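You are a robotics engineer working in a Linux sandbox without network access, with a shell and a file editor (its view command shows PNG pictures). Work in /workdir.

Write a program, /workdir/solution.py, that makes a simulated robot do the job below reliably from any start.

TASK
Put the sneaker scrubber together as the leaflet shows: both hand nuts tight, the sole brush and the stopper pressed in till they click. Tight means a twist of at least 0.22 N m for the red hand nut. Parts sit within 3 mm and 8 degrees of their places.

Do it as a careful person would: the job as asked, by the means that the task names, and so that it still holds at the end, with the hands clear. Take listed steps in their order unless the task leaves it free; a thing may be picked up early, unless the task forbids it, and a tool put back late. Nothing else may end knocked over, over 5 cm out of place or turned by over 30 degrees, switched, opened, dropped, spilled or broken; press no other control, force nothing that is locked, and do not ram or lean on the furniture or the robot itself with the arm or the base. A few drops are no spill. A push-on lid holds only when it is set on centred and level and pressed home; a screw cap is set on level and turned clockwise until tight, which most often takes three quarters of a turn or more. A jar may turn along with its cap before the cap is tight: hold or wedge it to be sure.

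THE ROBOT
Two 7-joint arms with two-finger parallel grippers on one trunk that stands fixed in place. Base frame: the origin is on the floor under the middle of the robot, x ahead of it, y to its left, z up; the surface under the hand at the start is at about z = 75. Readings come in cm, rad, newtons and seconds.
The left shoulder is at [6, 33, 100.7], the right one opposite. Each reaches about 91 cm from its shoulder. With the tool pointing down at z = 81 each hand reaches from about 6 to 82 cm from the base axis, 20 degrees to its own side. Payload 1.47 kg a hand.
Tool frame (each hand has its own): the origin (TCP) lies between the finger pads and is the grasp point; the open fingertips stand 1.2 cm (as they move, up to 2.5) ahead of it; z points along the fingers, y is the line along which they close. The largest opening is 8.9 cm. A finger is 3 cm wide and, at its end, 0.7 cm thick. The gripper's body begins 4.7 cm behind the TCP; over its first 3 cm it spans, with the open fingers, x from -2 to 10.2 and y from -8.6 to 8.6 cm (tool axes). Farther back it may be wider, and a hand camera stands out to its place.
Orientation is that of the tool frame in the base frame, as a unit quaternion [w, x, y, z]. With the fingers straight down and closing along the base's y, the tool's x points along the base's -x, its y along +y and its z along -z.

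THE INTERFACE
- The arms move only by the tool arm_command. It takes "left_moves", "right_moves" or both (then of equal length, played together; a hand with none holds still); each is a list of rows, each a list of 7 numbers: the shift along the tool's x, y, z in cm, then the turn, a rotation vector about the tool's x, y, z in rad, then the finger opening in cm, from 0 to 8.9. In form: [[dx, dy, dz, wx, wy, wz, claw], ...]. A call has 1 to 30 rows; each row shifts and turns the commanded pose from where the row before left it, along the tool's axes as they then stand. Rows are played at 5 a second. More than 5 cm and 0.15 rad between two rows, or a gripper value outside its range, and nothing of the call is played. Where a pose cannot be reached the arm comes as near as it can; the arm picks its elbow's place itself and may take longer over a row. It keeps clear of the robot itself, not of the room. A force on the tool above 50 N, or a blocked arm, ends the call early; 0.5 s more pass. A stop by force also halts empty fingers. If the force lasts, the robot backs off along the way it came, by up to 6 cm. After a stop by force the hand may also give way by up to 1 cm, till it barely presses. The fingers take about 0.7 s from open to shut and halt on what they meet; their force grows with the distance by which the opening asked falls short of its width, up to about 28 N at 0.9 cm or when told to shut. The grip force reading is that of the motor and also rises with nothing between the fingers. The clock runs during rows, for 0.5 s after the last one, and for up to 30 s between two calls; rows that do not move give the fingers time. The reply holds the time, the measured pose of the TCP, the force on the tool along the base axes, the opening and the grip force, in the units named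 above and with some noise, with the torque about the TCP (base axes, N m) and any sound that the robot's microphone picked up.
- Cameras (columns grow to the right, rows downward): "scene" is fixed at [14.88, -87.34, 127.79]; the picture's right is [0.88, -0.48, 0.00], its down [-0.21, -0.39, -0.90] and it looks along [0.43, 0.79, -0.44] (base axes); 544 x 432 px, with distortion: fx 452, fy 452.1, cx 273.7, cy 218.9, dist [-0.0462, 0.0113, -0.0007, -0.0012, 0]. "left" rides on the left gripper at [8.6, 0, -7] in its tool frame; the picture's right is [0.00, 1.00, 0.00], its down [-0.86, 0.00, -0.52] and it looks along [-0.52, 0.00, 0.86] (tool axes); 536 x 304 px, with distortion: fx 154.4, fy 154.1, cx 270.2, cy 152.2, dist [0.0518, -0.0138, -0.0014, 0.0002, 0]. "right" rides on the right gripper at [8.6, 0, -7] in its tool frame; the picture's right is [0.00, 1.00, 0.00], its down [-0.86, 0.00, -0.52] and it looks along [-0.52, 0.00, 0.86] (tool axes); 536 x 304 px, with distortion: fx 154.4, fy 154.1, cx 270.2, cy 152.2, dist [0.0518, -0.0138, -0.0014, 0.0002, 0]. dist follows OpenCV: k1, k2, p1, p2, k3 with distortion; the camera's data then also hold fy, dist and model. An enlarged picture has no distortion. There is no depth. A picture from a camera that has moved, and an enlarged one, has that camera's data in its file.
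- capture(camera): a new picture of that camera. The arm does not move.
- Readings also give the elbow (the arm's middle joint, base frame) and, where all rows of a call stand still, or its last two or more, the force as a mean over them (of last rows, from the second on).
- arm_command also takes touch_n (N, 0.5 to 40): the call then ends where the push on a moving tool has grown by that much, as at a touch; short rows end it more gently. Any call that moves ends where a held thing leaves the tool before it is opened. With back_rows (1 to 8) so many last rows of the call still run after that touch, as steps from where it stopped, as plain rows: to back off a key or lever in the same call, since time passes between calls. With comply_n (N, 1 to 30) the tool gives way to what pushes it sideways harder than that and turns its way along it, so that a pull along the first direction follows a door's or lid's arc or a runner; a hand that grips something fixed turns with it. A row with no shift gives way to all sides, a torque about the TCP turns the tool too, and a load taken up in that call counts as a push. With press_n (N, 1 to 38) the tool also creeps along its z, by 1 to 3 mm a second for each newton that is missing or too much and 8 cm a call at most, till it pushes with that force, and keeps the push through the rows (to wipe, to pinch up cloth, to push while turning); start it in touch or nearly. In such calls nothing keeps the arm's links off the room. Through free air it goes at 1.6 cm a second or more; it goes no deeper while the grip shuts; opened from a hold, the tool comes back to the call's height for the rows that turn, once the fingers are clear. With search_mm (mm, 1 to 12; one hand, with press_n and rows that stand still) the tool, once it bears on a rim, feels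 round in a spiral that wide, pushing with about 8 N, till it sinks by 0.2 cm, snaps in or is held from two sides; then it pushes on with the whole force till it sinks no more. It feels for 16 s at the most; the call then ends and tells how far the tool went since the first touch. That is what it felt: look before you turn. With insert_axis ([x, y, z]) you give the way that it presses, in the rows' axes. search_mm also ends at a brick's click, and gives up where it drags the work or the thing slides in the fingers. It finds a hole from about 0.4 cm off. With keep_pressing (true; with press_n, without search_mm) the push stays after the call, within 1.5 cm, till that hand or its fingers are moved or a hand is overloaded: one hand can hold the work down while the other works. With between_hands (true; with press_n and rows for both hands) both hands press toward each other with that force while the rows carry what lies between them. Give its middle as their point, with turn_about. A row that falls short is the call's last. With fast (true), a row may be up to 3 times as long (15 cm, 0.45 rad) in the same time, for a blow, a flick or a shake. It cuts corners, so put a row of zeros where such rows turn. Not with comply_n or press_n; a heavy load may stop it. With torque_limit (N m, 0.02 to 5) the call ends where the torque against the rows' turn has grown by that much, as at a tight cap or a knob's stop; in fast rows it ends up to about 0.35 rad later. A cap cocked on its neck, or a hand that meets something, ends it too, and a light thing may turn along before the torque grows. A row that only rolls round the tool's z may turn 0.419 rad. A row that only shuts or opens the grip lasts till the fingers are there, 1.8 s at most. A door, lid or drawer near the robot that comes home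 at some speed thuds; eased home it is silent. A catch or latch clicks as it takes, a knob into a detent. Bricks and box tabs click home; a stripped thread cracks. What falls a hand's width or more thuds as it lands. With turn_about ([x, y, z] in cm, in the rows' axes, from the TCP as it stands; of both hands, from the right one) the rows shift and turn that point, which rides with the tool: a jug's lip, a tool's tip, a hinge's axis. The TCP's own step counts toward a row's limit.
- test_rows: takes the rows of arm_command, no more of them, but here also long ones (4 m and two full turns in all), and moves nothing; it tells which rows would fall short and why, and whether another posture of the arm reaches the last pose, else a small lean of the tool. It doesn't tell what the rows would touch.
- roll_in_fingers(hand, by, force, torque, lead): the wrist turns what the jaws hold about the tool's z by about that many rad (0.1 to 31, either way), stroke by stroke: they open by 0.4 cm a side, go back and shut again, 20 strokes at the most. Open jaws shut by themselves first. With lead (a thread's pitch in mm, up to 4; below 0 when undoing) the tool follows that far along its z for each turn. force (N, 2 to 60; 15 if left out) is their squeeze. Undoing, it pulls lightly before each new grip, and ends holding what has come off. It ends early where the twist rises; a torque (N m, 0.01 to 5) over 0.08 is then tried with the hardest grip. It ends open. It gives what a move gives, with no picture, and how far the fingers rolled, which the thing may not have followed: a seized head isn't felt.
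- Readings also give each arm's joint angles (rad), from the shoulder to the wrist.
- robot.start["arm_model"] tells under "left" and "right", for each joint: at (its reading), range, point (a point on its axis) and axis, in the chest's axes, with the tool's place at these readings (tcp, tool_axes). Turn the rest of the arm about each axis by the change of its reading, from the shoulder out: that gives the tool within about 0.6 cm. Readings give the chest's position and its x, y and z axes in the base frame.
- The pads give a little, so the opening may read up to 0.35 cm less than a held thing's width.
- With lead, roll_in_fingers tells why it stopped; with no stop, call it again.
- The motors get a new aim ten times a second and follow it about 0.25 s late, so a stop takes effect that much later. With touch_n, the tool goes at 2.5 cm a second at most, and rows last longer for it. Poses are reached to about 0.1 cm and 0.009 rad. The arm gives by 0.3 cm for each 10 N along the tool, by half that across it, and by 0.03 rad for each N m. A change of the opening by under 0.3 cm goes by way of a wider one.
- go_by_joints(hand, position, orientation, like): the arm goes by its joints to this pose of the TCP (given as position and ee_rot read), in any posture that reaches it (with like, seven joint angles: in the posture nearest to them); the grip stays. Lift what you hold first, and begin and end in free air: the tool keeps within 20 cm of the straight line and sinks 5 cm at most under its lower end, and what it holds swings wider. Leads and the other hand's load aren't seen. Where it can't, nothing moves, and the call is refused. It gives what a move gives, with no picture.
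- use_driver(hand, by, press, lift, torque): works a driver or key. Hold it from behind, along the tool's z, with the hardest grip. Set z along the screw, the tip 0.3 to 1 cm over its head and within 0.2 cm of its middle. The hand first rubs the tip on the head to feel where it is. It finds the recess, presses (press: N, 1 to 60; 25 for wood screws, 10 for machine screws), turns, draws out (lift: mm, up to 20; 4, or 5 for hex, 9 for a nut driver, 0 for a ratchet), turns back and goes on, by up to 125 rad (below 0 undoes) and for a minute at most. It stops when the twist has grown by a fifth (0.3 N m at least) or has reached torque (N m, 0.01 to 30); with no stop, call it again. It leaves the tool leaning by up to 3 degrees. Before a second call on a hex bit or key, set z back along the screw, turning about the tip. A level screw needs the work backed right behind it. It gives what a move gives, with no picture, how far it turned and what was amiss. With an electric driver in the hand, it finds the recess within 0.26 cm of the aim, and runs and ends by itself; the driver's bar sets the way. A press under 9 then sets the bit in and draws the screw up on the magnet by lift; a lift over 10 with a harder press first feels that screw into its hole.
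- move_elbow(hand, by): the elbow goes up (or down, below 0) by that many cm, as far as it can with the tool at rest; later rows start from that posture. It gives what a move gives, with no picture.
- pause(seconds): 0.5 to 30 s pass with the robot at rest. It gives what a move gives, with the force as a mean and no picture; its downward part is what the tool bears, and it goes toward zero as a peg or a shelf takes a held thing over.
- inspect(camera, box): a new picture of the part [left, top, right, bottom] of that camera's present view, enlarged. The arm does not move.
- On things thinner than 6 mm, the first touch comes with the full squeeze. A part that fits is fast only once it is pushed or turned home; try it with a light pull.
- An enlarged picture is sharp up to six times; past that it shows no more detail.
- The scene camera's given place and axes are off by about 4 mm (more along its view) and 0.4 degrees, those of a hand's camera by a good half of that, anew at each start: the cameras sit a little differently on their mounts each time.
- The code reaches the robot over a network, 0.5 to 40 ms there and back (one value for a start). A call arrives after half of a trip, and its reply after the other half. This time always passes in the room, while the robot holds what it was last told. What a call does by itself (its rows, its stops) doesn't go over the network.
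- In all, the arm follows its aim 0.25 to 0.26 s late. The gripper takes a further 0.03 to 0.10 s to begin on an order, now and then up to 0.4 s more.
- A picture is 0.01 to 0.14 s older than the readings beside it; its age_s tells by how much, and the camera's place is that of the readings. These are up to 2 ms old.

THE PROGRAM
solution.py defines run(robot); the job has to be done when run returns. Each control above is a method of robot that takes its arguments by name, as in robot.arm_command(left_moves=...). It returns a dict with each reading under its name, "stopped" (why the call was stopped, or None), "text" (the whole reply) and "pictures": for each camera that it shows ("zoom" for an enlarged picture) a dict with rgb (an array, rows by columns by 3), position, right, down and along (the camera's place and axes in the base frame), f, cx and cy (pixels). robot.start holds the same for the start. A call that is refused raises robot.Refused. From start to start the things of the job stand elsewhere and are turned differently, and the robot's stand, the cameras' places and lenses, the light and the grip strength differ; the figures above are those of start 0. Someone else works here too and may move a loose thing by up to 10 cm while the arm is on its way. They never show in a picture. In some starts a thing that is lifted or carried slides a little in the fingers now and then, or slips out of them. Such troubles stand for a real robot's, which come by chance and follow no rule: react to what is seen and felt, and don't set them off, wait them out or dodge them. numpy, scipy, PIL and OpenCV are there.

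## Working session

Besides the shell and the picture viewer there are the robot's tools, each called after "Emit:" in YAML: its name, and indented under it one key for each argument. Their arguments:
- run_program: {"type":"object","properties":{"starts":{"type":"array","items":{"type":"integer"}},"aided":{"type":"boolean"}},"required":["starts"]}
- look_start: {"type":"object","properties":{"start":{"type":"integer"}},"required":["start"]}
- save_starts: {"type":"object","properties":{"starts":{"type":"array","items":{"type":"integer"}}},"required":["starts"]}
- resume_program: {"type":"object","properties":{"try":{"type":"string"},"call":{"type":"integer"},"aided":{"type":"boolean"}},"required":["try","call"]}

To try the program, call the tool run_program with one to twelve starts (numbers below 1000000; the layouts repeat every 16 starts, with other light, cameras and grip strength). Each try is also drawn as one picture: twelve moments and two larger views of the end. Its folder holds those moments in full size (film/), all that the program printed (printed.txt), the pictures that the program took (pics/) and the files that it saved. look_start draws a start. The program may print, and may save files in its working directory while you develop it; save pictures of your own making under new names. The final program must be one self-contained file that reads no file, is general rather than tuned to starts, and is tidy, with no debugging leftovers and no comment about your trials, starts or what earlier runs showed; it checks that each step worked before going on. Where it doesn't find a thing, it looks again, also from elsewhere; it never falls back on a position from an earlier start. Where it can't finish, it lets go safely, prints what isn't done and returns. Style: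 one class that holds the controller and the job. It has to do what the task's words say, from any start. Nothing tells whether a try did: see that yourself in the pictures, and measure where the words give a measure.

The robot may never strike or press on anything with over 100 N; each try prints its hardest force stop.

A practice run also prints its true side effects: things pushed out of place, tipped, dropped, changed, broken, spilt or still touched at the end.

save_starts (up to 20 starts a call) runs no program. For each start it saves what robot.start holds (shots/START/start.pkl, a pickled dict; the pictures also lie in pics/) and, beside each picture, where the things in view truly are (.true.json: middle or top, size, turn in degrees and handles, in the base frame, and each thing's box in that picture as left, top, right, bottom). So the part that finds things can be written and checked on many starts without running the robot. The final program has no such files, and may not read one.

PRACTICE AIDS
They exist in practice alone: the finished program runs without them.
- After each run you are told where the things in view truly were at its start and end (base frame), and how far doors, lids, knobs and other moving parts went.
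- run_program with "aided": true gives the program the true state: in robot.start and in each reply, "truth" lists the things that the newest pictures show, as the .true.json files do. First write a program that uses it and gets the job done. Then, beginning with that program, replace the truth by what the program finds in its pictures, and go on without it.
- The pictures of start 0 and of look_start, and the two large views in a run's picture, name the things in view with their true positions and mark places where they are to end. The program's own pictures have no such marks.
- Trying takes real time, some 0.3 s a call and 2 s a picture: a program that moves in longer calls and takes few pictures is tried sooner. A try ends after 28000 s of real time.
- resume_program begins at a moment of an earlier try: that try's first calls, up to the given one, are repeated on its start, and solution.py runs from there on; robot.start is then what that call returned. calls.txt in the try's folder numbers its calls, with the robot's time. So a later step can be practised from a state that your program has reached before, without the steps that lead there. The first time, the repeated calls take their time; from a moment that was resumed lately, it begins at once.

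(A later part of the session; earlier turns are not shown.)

Emit:
run_program:
  starts: [0,4,7]
  aided: true

```text
start 0: the program ran to its end; ended at 743 s after 351 calls; force stops 0; side effects: drain plug on the floor; picture: runs/020_start0/film.png
truly, at the start (base frame, cm): scrubber base middle [69.9, -5.7, 85.0], turned -95.0 degrees; orange splash ring middle [42.6, -16.0, 75.5], turned 163.0 degrees; orange splash ring middle [76.4, 18.5, 75.5], turned -110.0 degrees; black brush middle [63.4, 21.0, 76.6], turned -91.0 degrees; black brush middle [70.4, -45.1, 76.6], turned -89.0 degrees; yellow brush middle [46.5, -41.5, 76.6], turned 170.0 degrees; yellow brush middle [47.7, 35.5, 76.6], turned -61.0 degrees; blue spacer middle [44.9, -5.6, 75.9], turned -98.0 degrees; blue spacer middle [74.8, -25.4, 75.9], turned -158.0 degrees; white brush middle [47.4, 21.6, 76.6], turned -160.0 degrees; white brush middle [64.6, -32.5, 76.6], turned -94.0 degrees; steel clamp ring middle [47.4, -25.0, 75.4], turned -125.0 degrees; steel clamp ring middle [72.3, 28.8, 75.4], turned -160.0 degrees; red hand nut middle [46.7, 7.2, 76.2], turned 43.0 degrees; red hand nut middle [81.6, -22.0, 76.2], turned 17.0 degrees; green sole brush middle [51.6, -13.7, 76.5], turned -21.0 degrees
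truly, at the end (base frame, cm): scrubber base middle [69.9, -5.7, 85.0], turned -95.0 degrees; orange splash ring middle [42.6, -16.0, 75.5], turned 163.0 degrees; orange splash ring middle [76.4, 18.5, 75.5], turned -110.0 degrees; black brush middle [63.4, 21.0, 76.6], turned -91.0 degrees; black brush middle [70.4, -45.1, 76.6], turned -89.0 degrees; yellow brush middle [46.5, -41.6, 76.6], turned 169.0 degrees; yellow brush middle [47.7, 35.5, 76.6], turned -61.0 degrees; blue spacer middle [44.9, -5.6, 75.9], turned -98.0 degrees; white brush middle [47.4, 21.6, 76.6], turned -160.0 degrees; white brush middle [64.3, -32.5, 76.6], turned -94.0 degrees; steel clamp ring middle [47.4, -25.0, 75.4], turned -125.0 degrees; steel clamp ring middle [72.3, 28.8, 75.4], turned -160.0 degrees; red hand nut middle [42.2, 2.1, 76.2], turned -178.0 degrees; red hand nut middle [76.0, -30.0, 76.2], turned -95.0 degrees; green sole brush middle [51.6, -13.7, 76.5], turned -21.0 degrees; grey drain stopper middle [86.2, -63.9, 1.0], turned -133.0 degrees
t hand does not get clear of the spindles
Clearing the hands: the right hand does not get clear of the spindles
blue spacer: the right hand does not get clear of the spindles
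Clearing the hands: the right hand does not get clear of the spindles
blue spacer: the right hand does not get clear of the spindles
Clearing the hands: the right hand does not get clear of the spindles
hand nut: the right hand does not get clear of the spindles
Clearing the hands: the right hand does not get clear of the spindles
hand nut: the right hand does not get clear of the spindles
Clearing the hands: the right hand does not get clear of the spindles
hand nut: the right hand does not get clear of the spindles
  picked hand nut rest 0 [ 81.61 -22.04] tilt 30 final
hand nut: a pose was out of reach
Clearing the hands: the right hand does not get clear of the spindles
hand nut: the right hand does not get clear of the spindles
Clearing the hands: the right hand does not get clear of the spindles
hand nut: the right hand does not get clear of the spindles
Clearing the hands: the right hand does not get clear of the spindles
hand nut: the right hand does not get clear of the spindles
Clearing the hands: the right hand does not get clear of the spindles
hand nut: the right hand does not get clear of the spindles
Clearing the hands: the right hand does not get clear of the spindles
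hand nut: the right hand does not get clear of the spindles
Clearing the hands: the right hand does not get clear of the spindles
hand nut: the right hand does not get clear of the spindles
Clearing the hands: the right hand does not get clear of the spindles
hand nut: the right hand does not get clear of the spindles
Clearing the hands: the right hand does not get clear of the spindles
hand nut: the right hand does not get clear of the spindles
Clearing the hands: the right hand does not get clear of the spindles
hand nut: the right hand does not get clear of the spindles
Clearing the hands: the right hand does not get clear of the spindles
hand nut: the right hand does not get clear of the spindles
Clearing the hands: the right hand does not get clear of the spindles
hand nut: the right hand does not get clear of the spindles
Clearing the hands: the right hand does not get clear of the spindles
  picked hand nut rest 0 [46.66  7.1 ] tilt 45 final
hand nut: DROPPED
  picked hand nut rest 0 [41.16  2.33] tilt 45 final
hand nut: DROPPED
  picked hand nut rest 0 [46.11  8.42] tilt 45 final
hand nut: DROPPED

start 4: the program ran to its end; ended at 1073 s after 528 calls; force stops 0; side effects: none; picture: runs/020_start4/film.png
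truly, at the start (base frame, cm): scrubber base middle [55.0, 1.1, 85.0], turned -98.0 degrees; orange splash ring middle [31.8, -13.3, 75.5], turned 0.0 degrees; orange splash ring middle [60.3, 22.4, 75.5], turned -173.0 degrees; black brush middle [52.7, 33.7, 76.6], turned -28.0 degrees; black brush middle [46.0, -34.5, 76.6], turned -113.0 degrees; yellow brush middle [62.5, -23.6, 76.6], turned 96.0 degrees; yellow brush middle [79.3, 25.8, 76.6], turned -76.0 degrees; blue spacer middle [67.9, -0.4, 75.9], turned 148.0 degrees; blue spacer middle [60.4, -44.1, 75.9], turned 25.0 degrees; white brush middle [32.8, 27.9, 76.6], turned 16.0 degrees; white brush middle [50.1, -23.3, 76.6], turned -107.0 degrees; steel clamp ring middle [39.6, -20.6, 75.4], turned -2.0 degrees; steel clamp ring middle [36.2, 16.9, 75.4], turned 97.0 degrees; red hand nut middle [42.7, 12.0, 76.2], turned -157.0 degrees; red hand nut middle [70.3, -34.5, 76.2], turned 62.0 degrees; green sole brush middle [38.8, 3.4, 76.5], turned -41.0 degrees
truly, at the end (base frame, cm): scrubber base middle [55.0, 1.1, 85.0], turned -98.0 degrees; orange splash ring middle [31.8, -13.3, 75.5], turned 0.0 degrees; orange splash ring middle [60.3, 22.4, 75.5], turned -173.0 degrees; black brush middle [52.7, 33.7, 76.6], turned -28.0 degrees; black brush middle [46.0, -34.5, 76.6], turned -113.0 degrees; yellow brush middle [62.5, -23.6, 76.6], turned 96.0 degrees; yellow brush middle [79.3, 25.8, 76.6], turned -76.0 degrees; blue spacer middle [71.3, 0.7, 75.9], turned -176.0 degrees; blue spacer middle [60.9, -39.5, 76.4], turned -78.0 degrees; white brush middle [32.8, 27.9, 76.6], turned 16.0 degrees; white brush middle [50.1, -23.3, 76.6], turned -107.0 degrees; steel clamp ring middle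 [39.6, -20.6, 75.4], turned -2.0 degrees; steel clamp ring middle [36.2, 16.9, 75.4], turned 97.0 degrees; red hand nut middle [42.1, 11.6, 76.2], turned -173.0 degrees; red hand nut middle [35.6, -4.9, 76.7], turned 15.0 degrees; green sole brush middle [38.8, 3.4, 76.5], turned -41.0 degrees
  picked stopper rest 0 [ 34.69 -33.59] tilt 45 final
stopper: DROPPED
stopper: no hand has a free way
stopper: no hand has a free way
stopper: the grip missed
  picked stopper rest 1 [ 37.78 -33.03] tilt -35 detour
  picked stopper rest 0 [35.57 -4.98] tilt 45 final
stopper: DROPPED
  picked stopper rest 1 [34.8 -5.1] tilt -35 detour
  picked stopper rest 0 [35.62 -5.05] tilt 45 final
stopper: DROPPED
stopper: none is in sight
  picked blue spacer rest 0 [ 60.4  -44.03] tilt 45 final
blue spacer: DROPPED
  picked blue spacer rest 0 [ 63.27 -37.83] tilt 45 final
blue spacer: DROPPED
  picked blue spacer rest 0 [67.87 -0.37] tilt 28 final
blue spacer: DROPPED
Clearing the hands: the right hand does not get clear of the spindles
blue spacer: the right hand does not get clear of the spindles
Clearing the hands: the right hand does not get clear of the spindles
blue spacer: the right hand does not get clear of the spindles
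Clearing the hands: the right hand does not get clear of the spindles
blue spacer: the right hand does not get clear of the spindles
  picked blue spacer rest 0 [66.89  0.28] tilt 28 final
blue spacer: DROPPED
Clearing the hands: the right hand does not get clear of the spindles
hand nut: the right hand does not get clear of the spindles
Clearing the hands: the right hand does not get clear of the spindles
hand nut: the right hand does not get clear of the spindles
Clearing the hands: the right hand does not get clear of the spindles
hand nut: the right hand does not get clear of the spindles
Clearing the hands: the right hand does not get clear of the spindles
hand nut: the right hand does not get clear of the spindles
  picked hand nut rest 0 [ 70.26 -34.54] tilt 45 final
hand nut: DROPPED
  picked hand nut rest 2 [ 74.71 -34.83] tilt 55 detour
hand nut: no hand has a free way
hand nut: no hand has a free way
hand nut: no hand has a free way
hand nut: no hand has a free way
hand nut: no hand has a free way
hand nut: no hand has a free way
  picked hand nut rest 0 [42.66 11.97] tilt 45 final
hand nut: DROPPED
  picked hand nut rest 0 [42.   10.02] tilt 45 final
hand nut: DROPPED
  picked hand nut rest 0 [42.66 13.06] tilt 45 final
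hand nut: DROPPED

start 7: the program ran to its end; ended at 1022 s after 697 calls; force stops 0; side effects: none; picture: runs/020_start7/film.png
truly, at the start (base frame, cm): scrubber base middle [48.5, -9.2, 85.0], turned -88.0 degrees; orange splash ring middle [31.5, -13.0, 75.5], turned 36.0 degrees; orange splash ring middle [72.6, 21.2, 75.5], turned 116.0 degrees; black brush middle [48.1, 15.7, 76.6], turned -92.0 degrees; black brush middle [33.2, -43.7, 76.6], turned 132.0 degrees; yellow brush middle [34.3, -24.9, 76.6], turned -57.0 degrees; yellow brush middle [40.0, 27.4, 76.6], turned -96.0 degrees; blue spacer middle [61.6, -7.3, 75.9], turned -19.0 degrees; blue spacer middle [61.9, -41.8, 75.9], turned 21.0 degrees; white brush middle [34.4, 9.7, 76.6], turned -83.0 degrees; white brush middle [50.9, -35.1, 76.6], turned 163.0 degrees; steel clamp ring middle [50.4, -47.1, 75.4], turned -94.0 degrees; steel clamp ring middle [53.0, 25.0, 75.4], turned -112.0 degrees; red hand nut middle [56.7, 13.0, 76.2], turned -45.0 degrees; red hand nut middle [62.4, -25.6, 76.2], turned -77.0 degrees; green sole brush middle [30.7, -3.1, 76.5], turned 54.0 degrees
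truly, at the end (base frame, cm): scrubber base middle [48.5, -9.2, 85.0], turned -88.0 degrees; orange splash ring middle [31.5, -13.0, 75.5], turned 36.0 degrees; orange splash ring middle [72.6, 21.2, 75.5], turned 116.0 degrees; black brush middle [48.1, 15.7, 76.6], turned -92.0 degrees; black brush middle [33.2, -43.7, 76.6], turned 132.0 degrees; yellow brush middle [34.3, -24.9, 76.6], turned -57.0 degrees; yellow brush middle [40.0, 27.4, 76.6], turned -96.0 degrees; blue spacer middle [62.6, -17.4, 75.9], turned 17.0 degrees; blue spacer middle [75.1, -36.8, 76.4], turned -21.0 degrees; white brush middle [34.4, 9.7, 76.6], turned -83.0 degrees; white brush middle [50.8, -35.1, 76.6], turned 164.0 degrees; steel clamp ring middle [50.4, -47.1, 75.4], turned -94.0 degrees; steel clamp ring middle [54.3, 24.2, 75.4], turned -118.0 degrees; red hand nut middle [54.5, 24.2, 77.4], turned 138.0 degrees; red hand nut middle [44.6, -26.1, 76.7], turned -40.0 degrees; green sole brush middle [30.7, -3.1, 76.5], turned 54.0 degrees
  picked stopper rest 0 [32.41 17.72] tilt 45 final
stopper: DROPPED
stopper: the grip missed
stopper: the grip missed
stopper: the grip missed
stopper: the grip missed
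stopper: the grip missed
stopper: the grip missed
stopper: stopped in row 4 (right hand): the arm was blocked (arm near the robot's body); the commanded pose is now the measured one
stopper: the grip missed
stopper: the grip missed
stopper: the grip missed
stopper: the grip missed
blue spacer: it is not where it was
  picked blue spacer rest 0 [ 57.37 -46.39] tilt 45 final
blue spacer: DROPPED
  picked blue spacer rest 0 [ 56.37 -36.81] tilt 18 final
blue spacer: DROPPED
  picked blue spacer rest 0 [61.71 -7.38] tilt 45 final
blue spacer: DROPPED
  picked blue spacer rest 0 [ 62.68 -15.95] tilt 45 final
blue spacer: DROPPED
  picked hand nut rest 0 [ 62.42 -25.68] tilt 45 final
hand nut: DROPPED
  picked hand nut rest 0 [ 63.19 -29.28] tilt 45 final
hand nut: DROPPED
hand nut: no hand has a free way
hand nut: no hand has a free way
hand nut: no hand has a free way
hand nut: no hand has a free way
hand nut: no hand has a free way
hand nut: no hand has a free way
hand nut: no hand has a free way
hand nut: no hand has a free way
hand nut: no hand has a free way
hand nut: no hand has a free way
  picked hand nut rest 0 [56.63 13.07] tilt 45 final
hand nut: DROPPED
  picked hand nut rest 0 [67.57 21.17] tilt 45 final
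hand nut: DROPPED
  picked hand nut rest 2 [61.14 31.52] tilt 55 detour
hand nut: the grip missed
hand nut: the grip missed
hand nut: the grip missed
hand nut: the grip missed
hand nut: the grip missed
hand nut: the grip missed
hand nut: the grip missed
hand nut: the grip missed
hand nut: the grip missed
```

```bash
cd /workdir; f() { grep -v "fit_base\|TRUTH \[\]" runs/020_start$1/log.txt | sed -E "s/\[\('.*//" | awk 'NF>2' | cut -c1-190; }; echo; f 0 | sed -n 2,48p; echo; f 4 | sed -n 2,42p; echo; f 7 | sed -n 2,32p
```

```text
   71.6 #44 route stopper right cost 1.7 tilt/pick/put [ 45. -75. -45.] 
   75.3 #46   spot stopper [ 47.11 -33.29  75.  ] [-0.06 -0.    0.  ] yaw -0.6 score 0.62 
   75.3 #47 route stopper right cost 0.7 tilt/pick/put [ 45. -75. -45.] 
   78.2 #50   spot stopper [ 47.06 -33.29  75.  ] [0.01 0.   0.  ] yaw 5.2 score 0.60 
   86.2 #54 !!! SETBACK in install DROPPED [8.89, 6.01]
   93.5 #62   spot stopper [ 51.61 -36.44  75.  ] [0.05 0.05 0.  ] yaw 82.5 score 0.50 LYING
   93.5 #63   spot stopper [ 34.52 -28.81  75.  ] NONE
   93.5 #64   spot stopper [ 38.69 -21.08  75.  ] [-0.05 -0.63  0.  ] yaw 0.0 score 0.39 LYING
  109.2 #66 route stopper right cost 23.5 tilt/pick/put [ 65. -97. -97.] ('DETOUR', array([45.87,  0.79,  0.  ]))
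  113.0 #68   spot stopper [ 51.66 -36.39  75.  ] [-0.03 -0.08  0.  ] yaw 82.5 score 0.51 LYING
  113.0 #69 route stopper right cost 22.1 tilt/pick/put [ 65. -97. -97.] ('DETOUR', array([45.87,  0.79,  0.  ]))
  136.3 #76    > arm_command ['stopped in row 12 (right hand): TOUCH']
  152.0 #85 route stopper right cost 1.6 tilt/pick/put [ 45. -20. -20.] 
  155.9 #87   spot stopper [45.92  1.02 75.  ] [-0.06  0.06  0.  ] yaw -4.5 score 0.60 
  155.9 #88 route stopper right cost 0.8 tilt/pick/put [ 45. -20. -20.] 
  161.3 #91   spot stopper [45.87  1.08 75.  ] [-0.02  0.    0.  ] yaw 6.5 score 0.53 
  167.7 #95    > arm_command ['heard: thud, thud, thud, thud']
  169.2 #95 !!! SETBACK in install DROPPED [8.89, 6.0]
  178.2 #103   spot stopper [33.96  8.13 75.  ] [-0.14  0.11  0.  ] yaw 45.0 score 0.43 LYING
  178.2 #104   spot stopper [38.93 17.98 75.  ] [-0.3   0.09  0.  ] yaw 29.0 score 0.25 
  198.0 #108   spot stopper [36.89 11.03 75.  ] [-0.23  0.19  0.  ] yaw 45.0 score 0.41 LYING
  198.0 #109   spot stopper [38.84 21.09 75.  ] NONE
  212.6 #112   spot stopper [38.49 21.18 75.  ] [-0.09  0.47  0.  ] yaw -29.1 score 0.27 
  212.6 #113   spot stopper [27.61 11.13 75.  ] [-0.09  0.34  0.  ] yaw 45.0 score 0.40 LYING
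  232.5 #117   spot stopper [36.72 -4.6  75.  ] [-0.34  0.64  0.  ] yaw 45.0 score 0.37 LYING
  232.5 #118   spot stopper [ 36.62 -18.81  75.  ] NONE
  250.8 #121   spot stopper [27.78 -4.68 75.  ] [-0.23  0.09  0.  ] yaw 225.0 score 0.39 LYING
  250.8 #122   spot stopper [ 27.68 -18.71  75.  ] NONE
  269.9 #126   spot stopper [36.45 26.81 75.  ] NONE
  269.9 #127   spot stopper [47.35 18.07 75.  ] NONE
  297.5 #132   spot stopper [27.91 26.41 75.  ] [-0.52  0.32  0.  ] yaw 45.0 score 0.35 LYING
  350.3 #144   spot stopper [ 27.18 -34.59  75.  ] NONE
  366.2 #147   spot stopper [ 68.08 -60.85  75.  ] NONE
  366.2 #148   spot stopper [ 66.46 -29.54  75.  ] NONE
  399.8 #155   spot stopper [ 68.49 -30.81  75.  ] NONE
  417.2 #159   spot stopper [83.21 13.88 75.  ] NONE
  431.0 #163   spot stopper [ 64.53 -59.99  75.  ] [-0.45  0.35  0.  ] yaw 217.5 score 0.35 LYING
  487.6 #173   spot stopper [77.43  9.1  75.  ] NONE
  514.4 #177 !!! SETBACK in install none is in sight [8.89, 8.89]
  514.4 #179 route blue spacer right cost 0.3 tilt/pick/put [45. 65. 70.] 
  517.7 #181   spot blue spacer [ 74.85 -25.4   75.  ] [-0.03 -0.03  0.  ] yaw 22.0 score 0.65 
  517.7 #182 route blue spacer right cost -0.9 tilt/pick/put [45. 65. 68.] 
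  521.3 #185   spot blue spacer [ 74.82 -25.43  75.  ] [-0.01 -0.02  0.  ] yaw 22.2 score 0.58 
  527.8 #189    > arm_command ['heard: thud']
  529.1 #189 !!! SETBACK in install DROPPED [8.89, 5.97]
  531.7 #192    > arm_command ['right hand out of reach, approached as far as the arm can: row 1 (row 1: the arm is stretched; short by 2.2 cm and 0.0 rad)']
  535.5 #193 TRUTH [([44.9, -5.6, 75.9], 0), ([71.6, -34.2, 75.9], 180)]

   73.6 #44 route stopper right cost 2.5 tilt/pick/put [  45. -100.  -40.] 
   77.9 #46   spot stopper [ 34.75 -33.63  75.  ] [-0.06  0.04  0.  ] yaw -25.5 score 0.60 
   77.9 #47 route stopper right cost 1.4 tilt/pick/put [  45. -100.  -40.] 
   80.8 #50   spot stopper [ 34.69 -33.59  75.  ] [-0.01  0.03  0.  ] yaw 27.6 score 0.55 
   87.4 #54    > arm_command ['heard: thud']
   88.9 #54 !!! SETBACK in install DROPPED [8.87, 6.05]
   96.2 #62   spot stopper [ 37.44 -30.99  75.  ] [ 0.   -0.03  0.  ] yaw 7.5 score 0.65 LYING
   96.2 #63   spot stopper [ 28.38 -21.62  75.  ] [-0.08  0.39  0.  ] yaw 0.0 score 0.41 LYING
  112.1 #65 route stopper right cost 28.9 tilt/pick/put [-35.   7. -23.] ('DETOUR', array([35.32, -4.9 ,  0.  ]))
  114.1 #67   spot stopper [ 37.45 -31.01  75.  ] [-0.04 -0.04  0.  ] yaw 15.0 score 0.50 LYING
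  114.1 #67 !!! SETBACK in choose no hand has a free way [8.87, 2.78]
  120.8 #76   spot stopper [ 37.47 -31.01  75.  ] [-0.05 -0.03  0.  ] yaw 7.5 score 0.62 LYING
  120.8 #77   spot stopper [ 28.39 -27.14  75.  ] NONE
  120.8 #78   spot stopper [ 28.5  -18.88  75.  ] NONE
  137.0 #80 route stopper right cost 28.9 tilt/pick/put [-35.   7. -23.] ('DETOUR', array([35.32, -4.9 ,  0.  ]))
  139.0 #82   spot stopper [ 37.42 -31.05  75.  ] [-0.04  0.04  0.  ] yaw 15.0 score 0.49 LYING
  139.0 #82 !!! SETBACK in choose no hand has a free way [8.87, 2.73]
  146.1 #90   spot stopper [ 37.44 -31.05  75.  ] [0.   0.01 0.  ] yaw 7.5 score 0.61 LYING
  146.1 #91   spot stopper [ 28.37 -27.18  75.  ] NONE
  146.1 #92   spot stopper [ 28.58 -21.98  75.  ] NONE
  161.5 #94 route stopper right cost 29.0 tilt/pick/put [-35.   7. -23.] ('DETOUR', array([35.32, -4.9 ,  0.  ]))
  163.5 #96   spot stopper [ 37.44 -31.04  75.  ] [0.82 0.04 0.  ] yaw -13.7 score 0.41 
  163.5 #97 route stopper right cost 3.4 tilt/pick/put [  45. -100.  -40.] 
  175.7 #100   spot stopper [ 38.26 -31.    75.  ] [-0.24  0.1   0.  ] yaw -13.5 score 0.35 
  181.4 #102 !!! SETBACK in install the grip missed [8.87, 0.0]
  190.0 #110   spot stopper [ 37.76 -32.97  75.  ] [-0.01 -0.04  0.  ] yaw 345.0 score 0.64 LYING
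  190.0 #111   spot stopper [ 28.5  -27.17  75.  ] NONE
  190.0 #112   spot stopper [ 28.4  -22.29  75.  ] NONE
  205.9 #114 route stopper right cost 45.7 tilt/pick/put [-35. -15. -15.] ('DETOUR', array([35.32, -4.9 ,  0.  ]))
  207.9 #116   spot stopper [ 37.76 -33.01  75.  ] [ 0.03 -0.02  0.  ] yaw 345.0 score 0.49 LYING
  207.9 #117 route stopper right cost 45.2 tilt/pick/put [-35. -15. -15.] ('DETOUR', array([35.32, -4.9 ,  0.  ]))
  229.6 #124    > arm_command ['stopped in row 12 (right hand): TOUCH']
  244.4 #133 route stopper left cost 1.9 tilt/pick/put [45. 25. 25.] 
  248.8 #135   spot stopper [35.54 -4.96 75.  ] [ 0.04 -0.02  0.  ] yaw -29.8 score 0.60 
  248.8 #136 route stopper left cost 1.0 tilt/pick/put [45. 25. 25.] 
  254.3 #139   spot stopper [35.57 -4.98 75.  ] [-0.01 -0.02  0.  ] yaw -22.1 score 0.55 
  262.6 #143 !!! SETBACK in install DROPPED [5.92, 8.83]
  272.0 #151   spot stopper [35.   -4.86 75.  ] [0.47 0.22 0.  ] yaw 17.4 score 0.40 
  272.0 #152   spot stopper [28.36 -3.02 75.  ] [-0.15 -0.85  0.  ] yaw 352.5 score 0.37 LYING
  272.0 #153   spot stopper [27.54  3.83 75.  ] [ 0.07 -0.19  0.  ] yaw 225.0 score 0.35 LYING
  290.2 #157   spot stopper [34.9  -5.07 75.  ] [-0.05 -0.04  0.  ] yaw 37.5 score 0.51 LYING

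   71.8 #43 route stopper right cost 1.2 tilt/pick/put [ 45.  15. -15.] 
   77.4 #45   spot stopper [32.56 17.83 75.  ] [-0.15 -0.11  0.  ] yaw -27.4 score 0.57 
   77.4 #46 route stopper right cost 0.3 tilt/pick/put [ 45.  15. -45.] 
   80.2 #49   spot stopper [32.41 17.72 75.  ] [ 0.01 -0.01  0.  ] yaw -13.8 score 0.43 
   87.8 #53 !!! SETBACK in install DROPPED [8.87, 6.02]
   98.3 #62 route stopper right cost 3.5 tilt/pick/put [ 45.  25. -35.] 
  104.0 #64   spot stopper [29.19 20.72 75.  ] [ 0.06 -0.06  0.  ] yaw -24.1 score 0.54 
  104.0 #65 route stopper right cost 2.4 tilt/pick/put [ 45.  25. -35.] 
  109.4 #68   spot stopper [29.24 20.66 75.  ] [-0.   -0.05  0.  ] yaw -19.2 score 0.48 
  114.0 #70 !!! SETBACK in install the grip missed [8.87, 2.03]
  125.2 #79 route stopper right cost 3.4 tilt/pick/put [ 45.  25. -35.] 
  130.9 #81   spot stopper [29.31 20.64 75.  ] [ 0.03 -0.09  0.  ] yaw -20.9 score 0.54 
  130.9 #82 route stopper right cost 2.3 tilt/pick/put [ 45.  25. -35.] 
  136.3 #85   spot stopper [29.33 20.54 75.  ] [-0.03 -0.1   0.  ] yaw -20.0 score 0.47 
  141.0 #87 !!! SETBACK in install the grip missed [8.87, 2.06]
  152.1 #96 route stopper right cost 3.3 tilt/pick/put [ 45.  25. -35.] 
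  157.9 #98   spot stopper [29.3  20.48 75.  ] [ 0.05 -0.05  0.  ] yaw -21.0 score 0.53 
  157.9 #99 route stopper right cost 2.2 tilt/pick/put [ 45.  25. -35.] 
  163.3 #102   spot stopper [29.35 20.42 75.  ] [-0.02 -0.07  0.  ] yaw -27.7 score 0.47 
  168.0 #104 !!! SETBACK in install the grip missed [8.87, 2.03]
  179.1 #113 route stopper right cost 3.3 tilt/pick/put [ 45.  25. -35.] 
  184.8 #115   spot stopper [29.35 20.47 75.  ] [ 0.01 -0.12  0.  ] yaw -23.5 score 0.53 
  184.8 #116 route stopper right cost 2.2 tilt/pick/put [ 45.  25. -35.] 
  190.2 #119   spot stopper [29.36 20.35 75.  ] [-0.02 -0.05  0.  ] yaw 22.8 score 0.47 
  194.9 #121 !!! SETBACK in install the grip missed [8.87, 2.04]
  206.0 #130 route stopper right cost 3.1 tilt/pick/put [ 45.  25. -35.] 
  211.7 #132   spot stopper [29.42 20.27 75.  ] [ 0.05 -0.08  0.  ] yaw -22.3 score 0.54 
  211.7 #133 route stopper right cost 2.1 tilt/pick/put [ 45.  25. -35.] 
  217.1 #136   spot stopper [29.47 20.19 75.  ] [-0.03 -0.05  0.  ] yaw -21.2 score 0.47 
  221.8 #138 !!! SETBACK in install the grip missed [8.87, 2.06]
  232.8 #147 route stopper right cost 3.0 tilt/pick/put [ 45.  25. -35.] 
```

```bash
cd /workdir; f() { grep -v "fit_base\|TRUTH" runs/020_start$1/log.txt | sed -E "s/\[\('.*//" | awk 'NF>2' | cut -c1-210; }; f 0 | awk '$1>528' | head -24; grep -n "^19[0-9]\|^ *19[0-9]" runs/020_start0/calls.txt | head -8 | cut -c1-300; f 7 | grep -B5 -A3 "arm was blocked" | head -12; python3 -m dev.show 020_start7 3 0.9 45 49 64 68 020_start4:96 020_start4:100 020_start4:151 020_start4:116 020_start0:68
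```

```text
  529.1 #189 !!! SETBACK in install DROPPED [8.89, 5.97]
  531.7 #192    > arm_command ['right hand out of reach, approached as far as the arm can: row 1 (row 1: the arm is stretched; short by 2.2 cm and 0.0 rad)']
  541.0 #198 route blue spacer right cost 2.0 tilt/pick/put [ 35. -15. -12.] 
  544.0 #200   spot blue spacer [ 71.61 -34.21  75.  ] [-0.  0.  0.] yaw 22.3 score 0.69 
  544.0 #201 route blue spacer right cost 1.0 tilt/pick/put [ 35. -15. -12.] 
  553.5 #204   spot blue spacer [ 71.61 -34.2   75.  ] [-0.01 -0.03  0.  ] yaw 22.5 score 0.62 
  560.6 #208    > arm_command ['heard: thud']
  562.9 #208 !!! SETBACK in install DROPPED [8.89, 5.97]
  565.7 #211    > arm_command ['right hand out of reach, approached as far as the arm can: row 1 (row 1: the arm is stretched; short by 2.1 cm and 0.0 rad)']
  574.7 #217 route blue spacer right cost 7.8 tilt/pick/put [ 22. -10.  -3.] 
  577.6 #219   spot blue spacer [ 70.05 -33.45  75.  ] [-0.09  0.02  0.  ] yaw 16.1 score 0.68 
  577.6 #220 route blue spacer right cost 7.9 tilt/pick/put [ 22. -10.  -1.] 
  587.0 #223   spot blue spacer [ 69.96 -33.42  75.  ] [ 0.02 -0.    0.  ] yaw 16.3 score 0.59 
  591.9 #226    > arm_command ['right hand out of reach, approached as far as the arm can: row 6 (row 6: the arm is stretched; short by 0.8 cm and 0.052 rad)']
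  593.7 #226 !!! SETBACK in install a pose was out of reach [8.89, 2.81]
  593.7 #227    > arm_command ['right hand out of reach, approached as far as the arm can: row 3 (row 3: the arm is stretched; short by 0.5 cm and 0.0 rad)']
  595.7 #229    > arm_command ['right hand out of reach, approached as far as the arm can: row 1 (row 1: the arm is stretched; short by 1.1 cm and 0.0 rad)']
  596.6 #230    > arm_command ['right hand out of reach, approached as far as the arm can: row 1 (row 1: the arm is stretched; short by 2.4 cm and 0.0 rad)']
  597.4 #231    > arm_command ['right hand out of reach, approached as far as the arm can: row 1 (row 1: the arm is stretched; short by 3.0 cm and 0.0 rad)']
  598.1 #231 !!! SETBACK in install the right hand does not get clear of the spindles [8.89, 4.08]
  598.1 #232    > arm_command ['right hand out of reach, approached as far as the arm can: row 1 (row 1: the arm is stretched; short by 2.3 cm and 0.0 rad)']
  598.9 #233    > arm_command ['right hand out of reach, approached as far as the arm can: row 1 (row 1: the arm is stretched; short by 3.1 cm and 0.0 rad)']
  599.6 #233 !!! SETBACK in install the right hand does not get clear of the spindles [8.89, 4.08]
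  599.6 #234    > arm_command ['right hand out of reach, approached as far as the arm can: row 1 (row 1: the arm is stretched; short by 3.3 cm and 0.0 rad)']
190:190 530.0 s arm_command
191:191 531.7 s arm_command
192:192 532.5 s arm_command
193:193 535.5 s go_by_joints
194:194 535.5 s inspect
195:195 537.8 s arm_command
196:196 537.8 s inspect
197:197 541.0 s go_by_joints
  244.0 #153   spot stopper [29.53 20.05 75.  ] [-0.03 -0.05  0.  ] yaw -22.8 score 0.46 
  248.7 #155 !!! SETBACK in install the grip missed [8.87, 2.06]
  259.7 #164 route stopper right cost 3.1 tilt/pick/put [ 45.  25. -35.] 
  264.8 #166   spot stopper [29.47 20.2  75.  ] [ 0.04 -0.11  0.  ] yaw -24.8 score 0.56 
  264.8 #167 route stopper right cost 2.0 tilt/pick/put [ 45.  25. -35.] 
  265.9 #169    > arm_command ["stopped in row 4 (right hand): the arm was blocked (arm near the robot's body)"]
  269.6 #169 !!! SETBACK in install stopped in row 4 (right hand): the arm was blocked (arm near the robot's body); the commanded pose is now the measured one [8.87, 2.85]
  279.8 #178 route stopper right cost 3.1 tilt/pick/put [ 45.  25. -35.] 
  285.5 #180   spot stopper [29.49 20.2  75.  ] [ 0.04 -0.12  0.  ] yaw -25.2 score 0.53 
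  285.5 #181 route stopper right cost 2.0 tilt/pick/put [ 45.  25. -35.] 
```

View /workdir/m1.png

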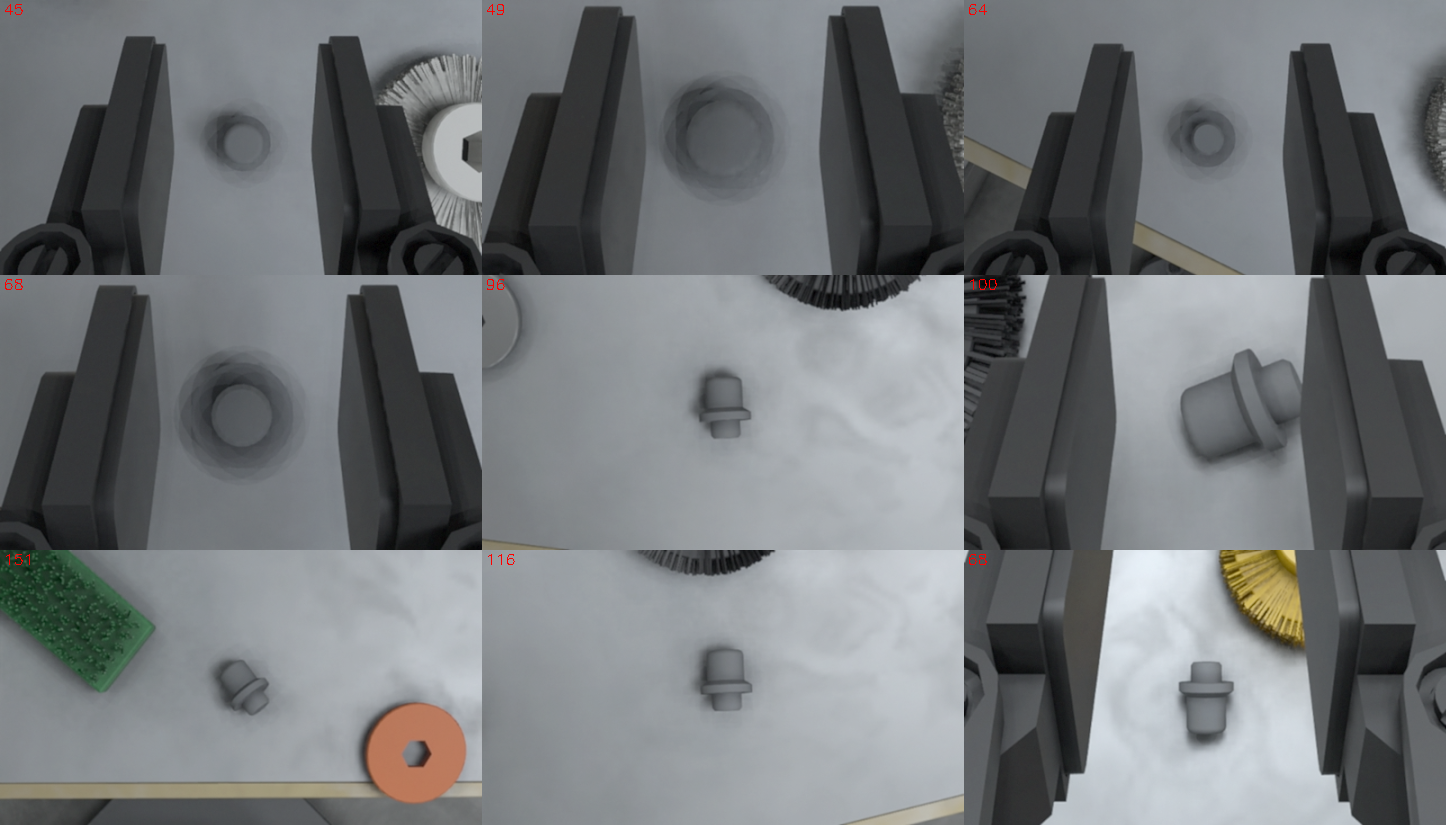

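```bash
cd /workdir; ls; wc -l src/*; cat src/a_head.py
```

```text
__pycache__
build.sh
dev
lay.py
lst.py
m1.png
m2.png
mont.py
moved.txt
pics
runs
shots
solution.py
src
src_014
src_018
start0
t.py
  128 src/a_head.py
  317 src/b_vision.py
  105 src/c_arm.py
  647 src/d_job.py
 1197 total
"""Put the sneaker scrubber together in the leaflet's order.

Lengths are in cm, angles in rad, and places in the robot's base frame. A hand's
stance is (x, y, z, heading, tilt) of its TCP: the fingers lean out of the vertical
by the tilt, towards the heading, and always close along a level line. At a tilt of
45 degrees a part is pinched with the pads' lower corners, so that the hand's camera
looks straight down its bore and a spindle can pass in front of the gripper's body.
"""
from collections import namedtuple
from itertools import product
from types import SimpleNamespace

import cv2
import numpy as np
from scipy.ndimage import gaussian_filter1d, map_coordinates
from scipy.optimize import least_squares
from scipy.spatial.transform import Rotation

HANDS = {"left": 1, "right": -1}
UP = np.array([0.0, 0.0, 1.0])
TURN = 2 * np.pi
WIDEST = 8.9
BARRED = 1e3  # the cost of a way that cannot be taken

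# The scrubber's base in its own frame: x runs through both spindles.
TABLE, PLATE, HEX_TOP, SPINDLE_TOP = 75.0, 80.0, 92.5, 95.0
BODY_HALF, PLATE_HALF = (14.5, 6.5), (14.1, 6.1)
FRAME_Y, FRAME_HALF, FRAME_WALL, FRAME_TOP = 1.4, (2.05, 4.05), 0.3, 80.6
SOCKET_Y, SPINDLE_X, BORE = -4.7, 9.2, 0.67
SOLE_LENGTH, PITCH, TIGHT = 8.0, 0.125, 0.22
LEAFLET_HALF, LEAFLET_TOP, LEAFLET_LEAN = 21.0, 104.0, 0.3
CLUTTER_TOP = TABLE + 12
TILE_HALF = (15, 27)  # what a picture from high above shows of the table

# width: across the grip; floor: lowest height of the pads on the part; seat: height of
# its underside when home; fold: how often it fits in one turn (0: at any angle);
# tilts: those of the hand, in degrees, that leave room for the spindle, best first.
Kind = namedtuple("Kind", "name paint radius height width floor seat fold tilts")
STOPPER = Kind("stopper", "grey", 1.05, 2.3, 1.5, 1.2, 80.2, 0, (45, 30, 15, 0))
SOLE = Kind("sole brush", "green", 4.3, 3.0, 4.0, 0.8, 80.0, 2, (15, 0, 30))
ORANGE = Kind("orange ring", "orange", 2.4, 1.0, 4.8, 0.12, 80.4, 6, (45,))
BLACK = Kind("black brush", "grey", 4.2, 3.2, 3.4, 2.15, 81.4, 6, (45,))
YELLOW = Kind("yellow brush", "yellow", 3.9, 3.2, 3.4, 2.15, 84.6, 6, (45,))
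BLUE = Kind("blue spacer", "blue", 1.4, 1.8, 2.8, 0.25, 87.8, 6, (45, 35, 28, 22, 18, 15))
WHITE = Kind("white brush", "grey", 3.6, 3.2, 3.4, 2.15, 89.6, 6, (45, 30, 22, 15))
STEEL = Kind("steel ring", "grey", 2.0, 0.8, 4.0, 0.12, 92.8, 6, (45, 30, 22, 15, 8))
NUT = Kind("hand nut", "red", 1.7, 2.4, 3.4, 0.5, 94.4, 0, (45, 30, 22, 18, 15, 12, 6, 0))
STACK = (ORANGE, BLACK, YELLOW, BLUE, WHITE, STEEL, NUT)
KINDS = (STOPPER, SOLE) + STACK
STEPS = [(STOPPER, (0, SOCKET_Y, 0)), (SOLE, (0, FRAME_Y, 0))]
STEPS += [(kind, (x, 0, 0)) for kind in STACK for x in (SPINDLE_X, -SPINDLE_X)]

# Parts that can come to lie on their sides: the cylinders (radius, from, to) that they are made of.
PROFILES = {STOPPER: ((0.6, 0, 0.8), (1.05, 0.8, 1.1), (0.75, 1.1, 2.3)), BLUE: ((1.4, 0, 1.8),),
            ORANGE: ((2.4, 0, 1.0),), NUT: ((1.1, 0, 0.8), (1.65, 0.8, 2.4))}

# A part as seen: at is the middle of its footprint, and rest is how it lies.
Part = namedtuple("Part", "kind at yaw rest score")
UPRIGHT, LYING, INVERTED = range(3)

# The stances that a hand goes through with one part.
Way = namedtuple("Way", "over low grasp lifted above home")

# Hue, its spread, and the least saturation.
PAINTS = {"red": (-2, 10, 0.35), "orange": (19, 10, 0.3), "yellow": (45, 13, 0.3),
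          "green": (132, 25, 0.2), "teal": (186, 20, 0.2), "blue": (224, 16, 0.25)}

# The hand's camera in the tool frame; the columns are its right, down and along.
CAMERA_AT = np.array([8.55, 0.0, -7.0])
CAMERA_AXES = np.array([[0, 1, 0], [-0.8562, 0, -0.5166], [-0.5166, 0, 0.8562]]).T


# ---------------------------------------------------------------- geometry

def wrap(angle, period=TURN):
    return (angle + period / 2) % period - period / 2


def spin(angle):
    """Rotation matrix about the vertical."""
    return Rotation.from_rotvec(angle * UP).as_matrix()


def to_world(frame, points):
    """Points given in a frame (x, y, yaw) that stands on the floor."""
    return np.asarray(points, float) @ spin(frame[2]).T + [frame[0], frame[1], 0]


def to_frame(frame, points):
    return (np.asarray(points, float) - [frame[0], frame[1], 0]) @ spin(frame[2])


def attitude(heading, tilt):
    """The tool's axes, as columns, for one heading and tilt or arrays of them."""
    heading, tilt = np.broadcast_arrays(heading, tilt)
    ch, sh, ct, st = np.cos(heading), np.sin(heading), np.cos(tilt), np.sin(tilt)
    x, z = np.stack([ct * ch, ct * sh, st], -1), np.stack([st * ch, st * sh, -ct], -1)
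    return np.stack([x, np.cross(z, x), z], -1)


def lean(kind):
    """How far the axis of a part on its side is out of the upright."""
    return np.radians(100 if kind is STOPPER else 90)


def overlaps(part, others):
    return any(np.linalg.norm(part.at - other.at) < 0.7 * (part.kind.radius + other.kind.radius) for other in others)


def rectangle(half, centre_y, count):
    """Points on a level rectangle's sides, and their outward normals."""
    normals = np.repeat([[1.0, 0, 0], [-1, 0, 0], [0, -1, 0], [0, 1, 0]], count, 0)
    along = np.tile(np.linspace(-0.85, 0.85, count), 4)[:, None]
    return (normals + along * np.cross(UP, normals)) * [*half, 0] + [0, centre_y, 0], normals


def base_edges(eye):
    """Edge points of the base as seen from eye, with normals from dark to bright."""
    plate, plate_out = rectangle(PLATE_HALF, 0, 24)
    outer, outer_out = rectangle(np.add(FRAME_HALF, FRAME_WALL), FRAME_Y, 10)
    inner, inner_out = rectangle(FRAME_HALF, FRAME_Y, 10)
    frame, normals = np.vstack([outer[:30], inner]), np.vstack([outer_out[:30], -inner_out])
    frame[:, 2] = np.where(((eye - frame) * normals).sum(1) > 0, PLATE, FRAME_TOP)
    rim = np.array([spin(a)[:, 0] for a in np.arange(16) * np.pi / 8])
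    socket = BORE * rim + [0, SOCKET_Y, FRAME_TOP]
    return np.vstack([plate + PLATE * UP, frame, socket]), np.vstack([-plate_out, normals, rim])
```

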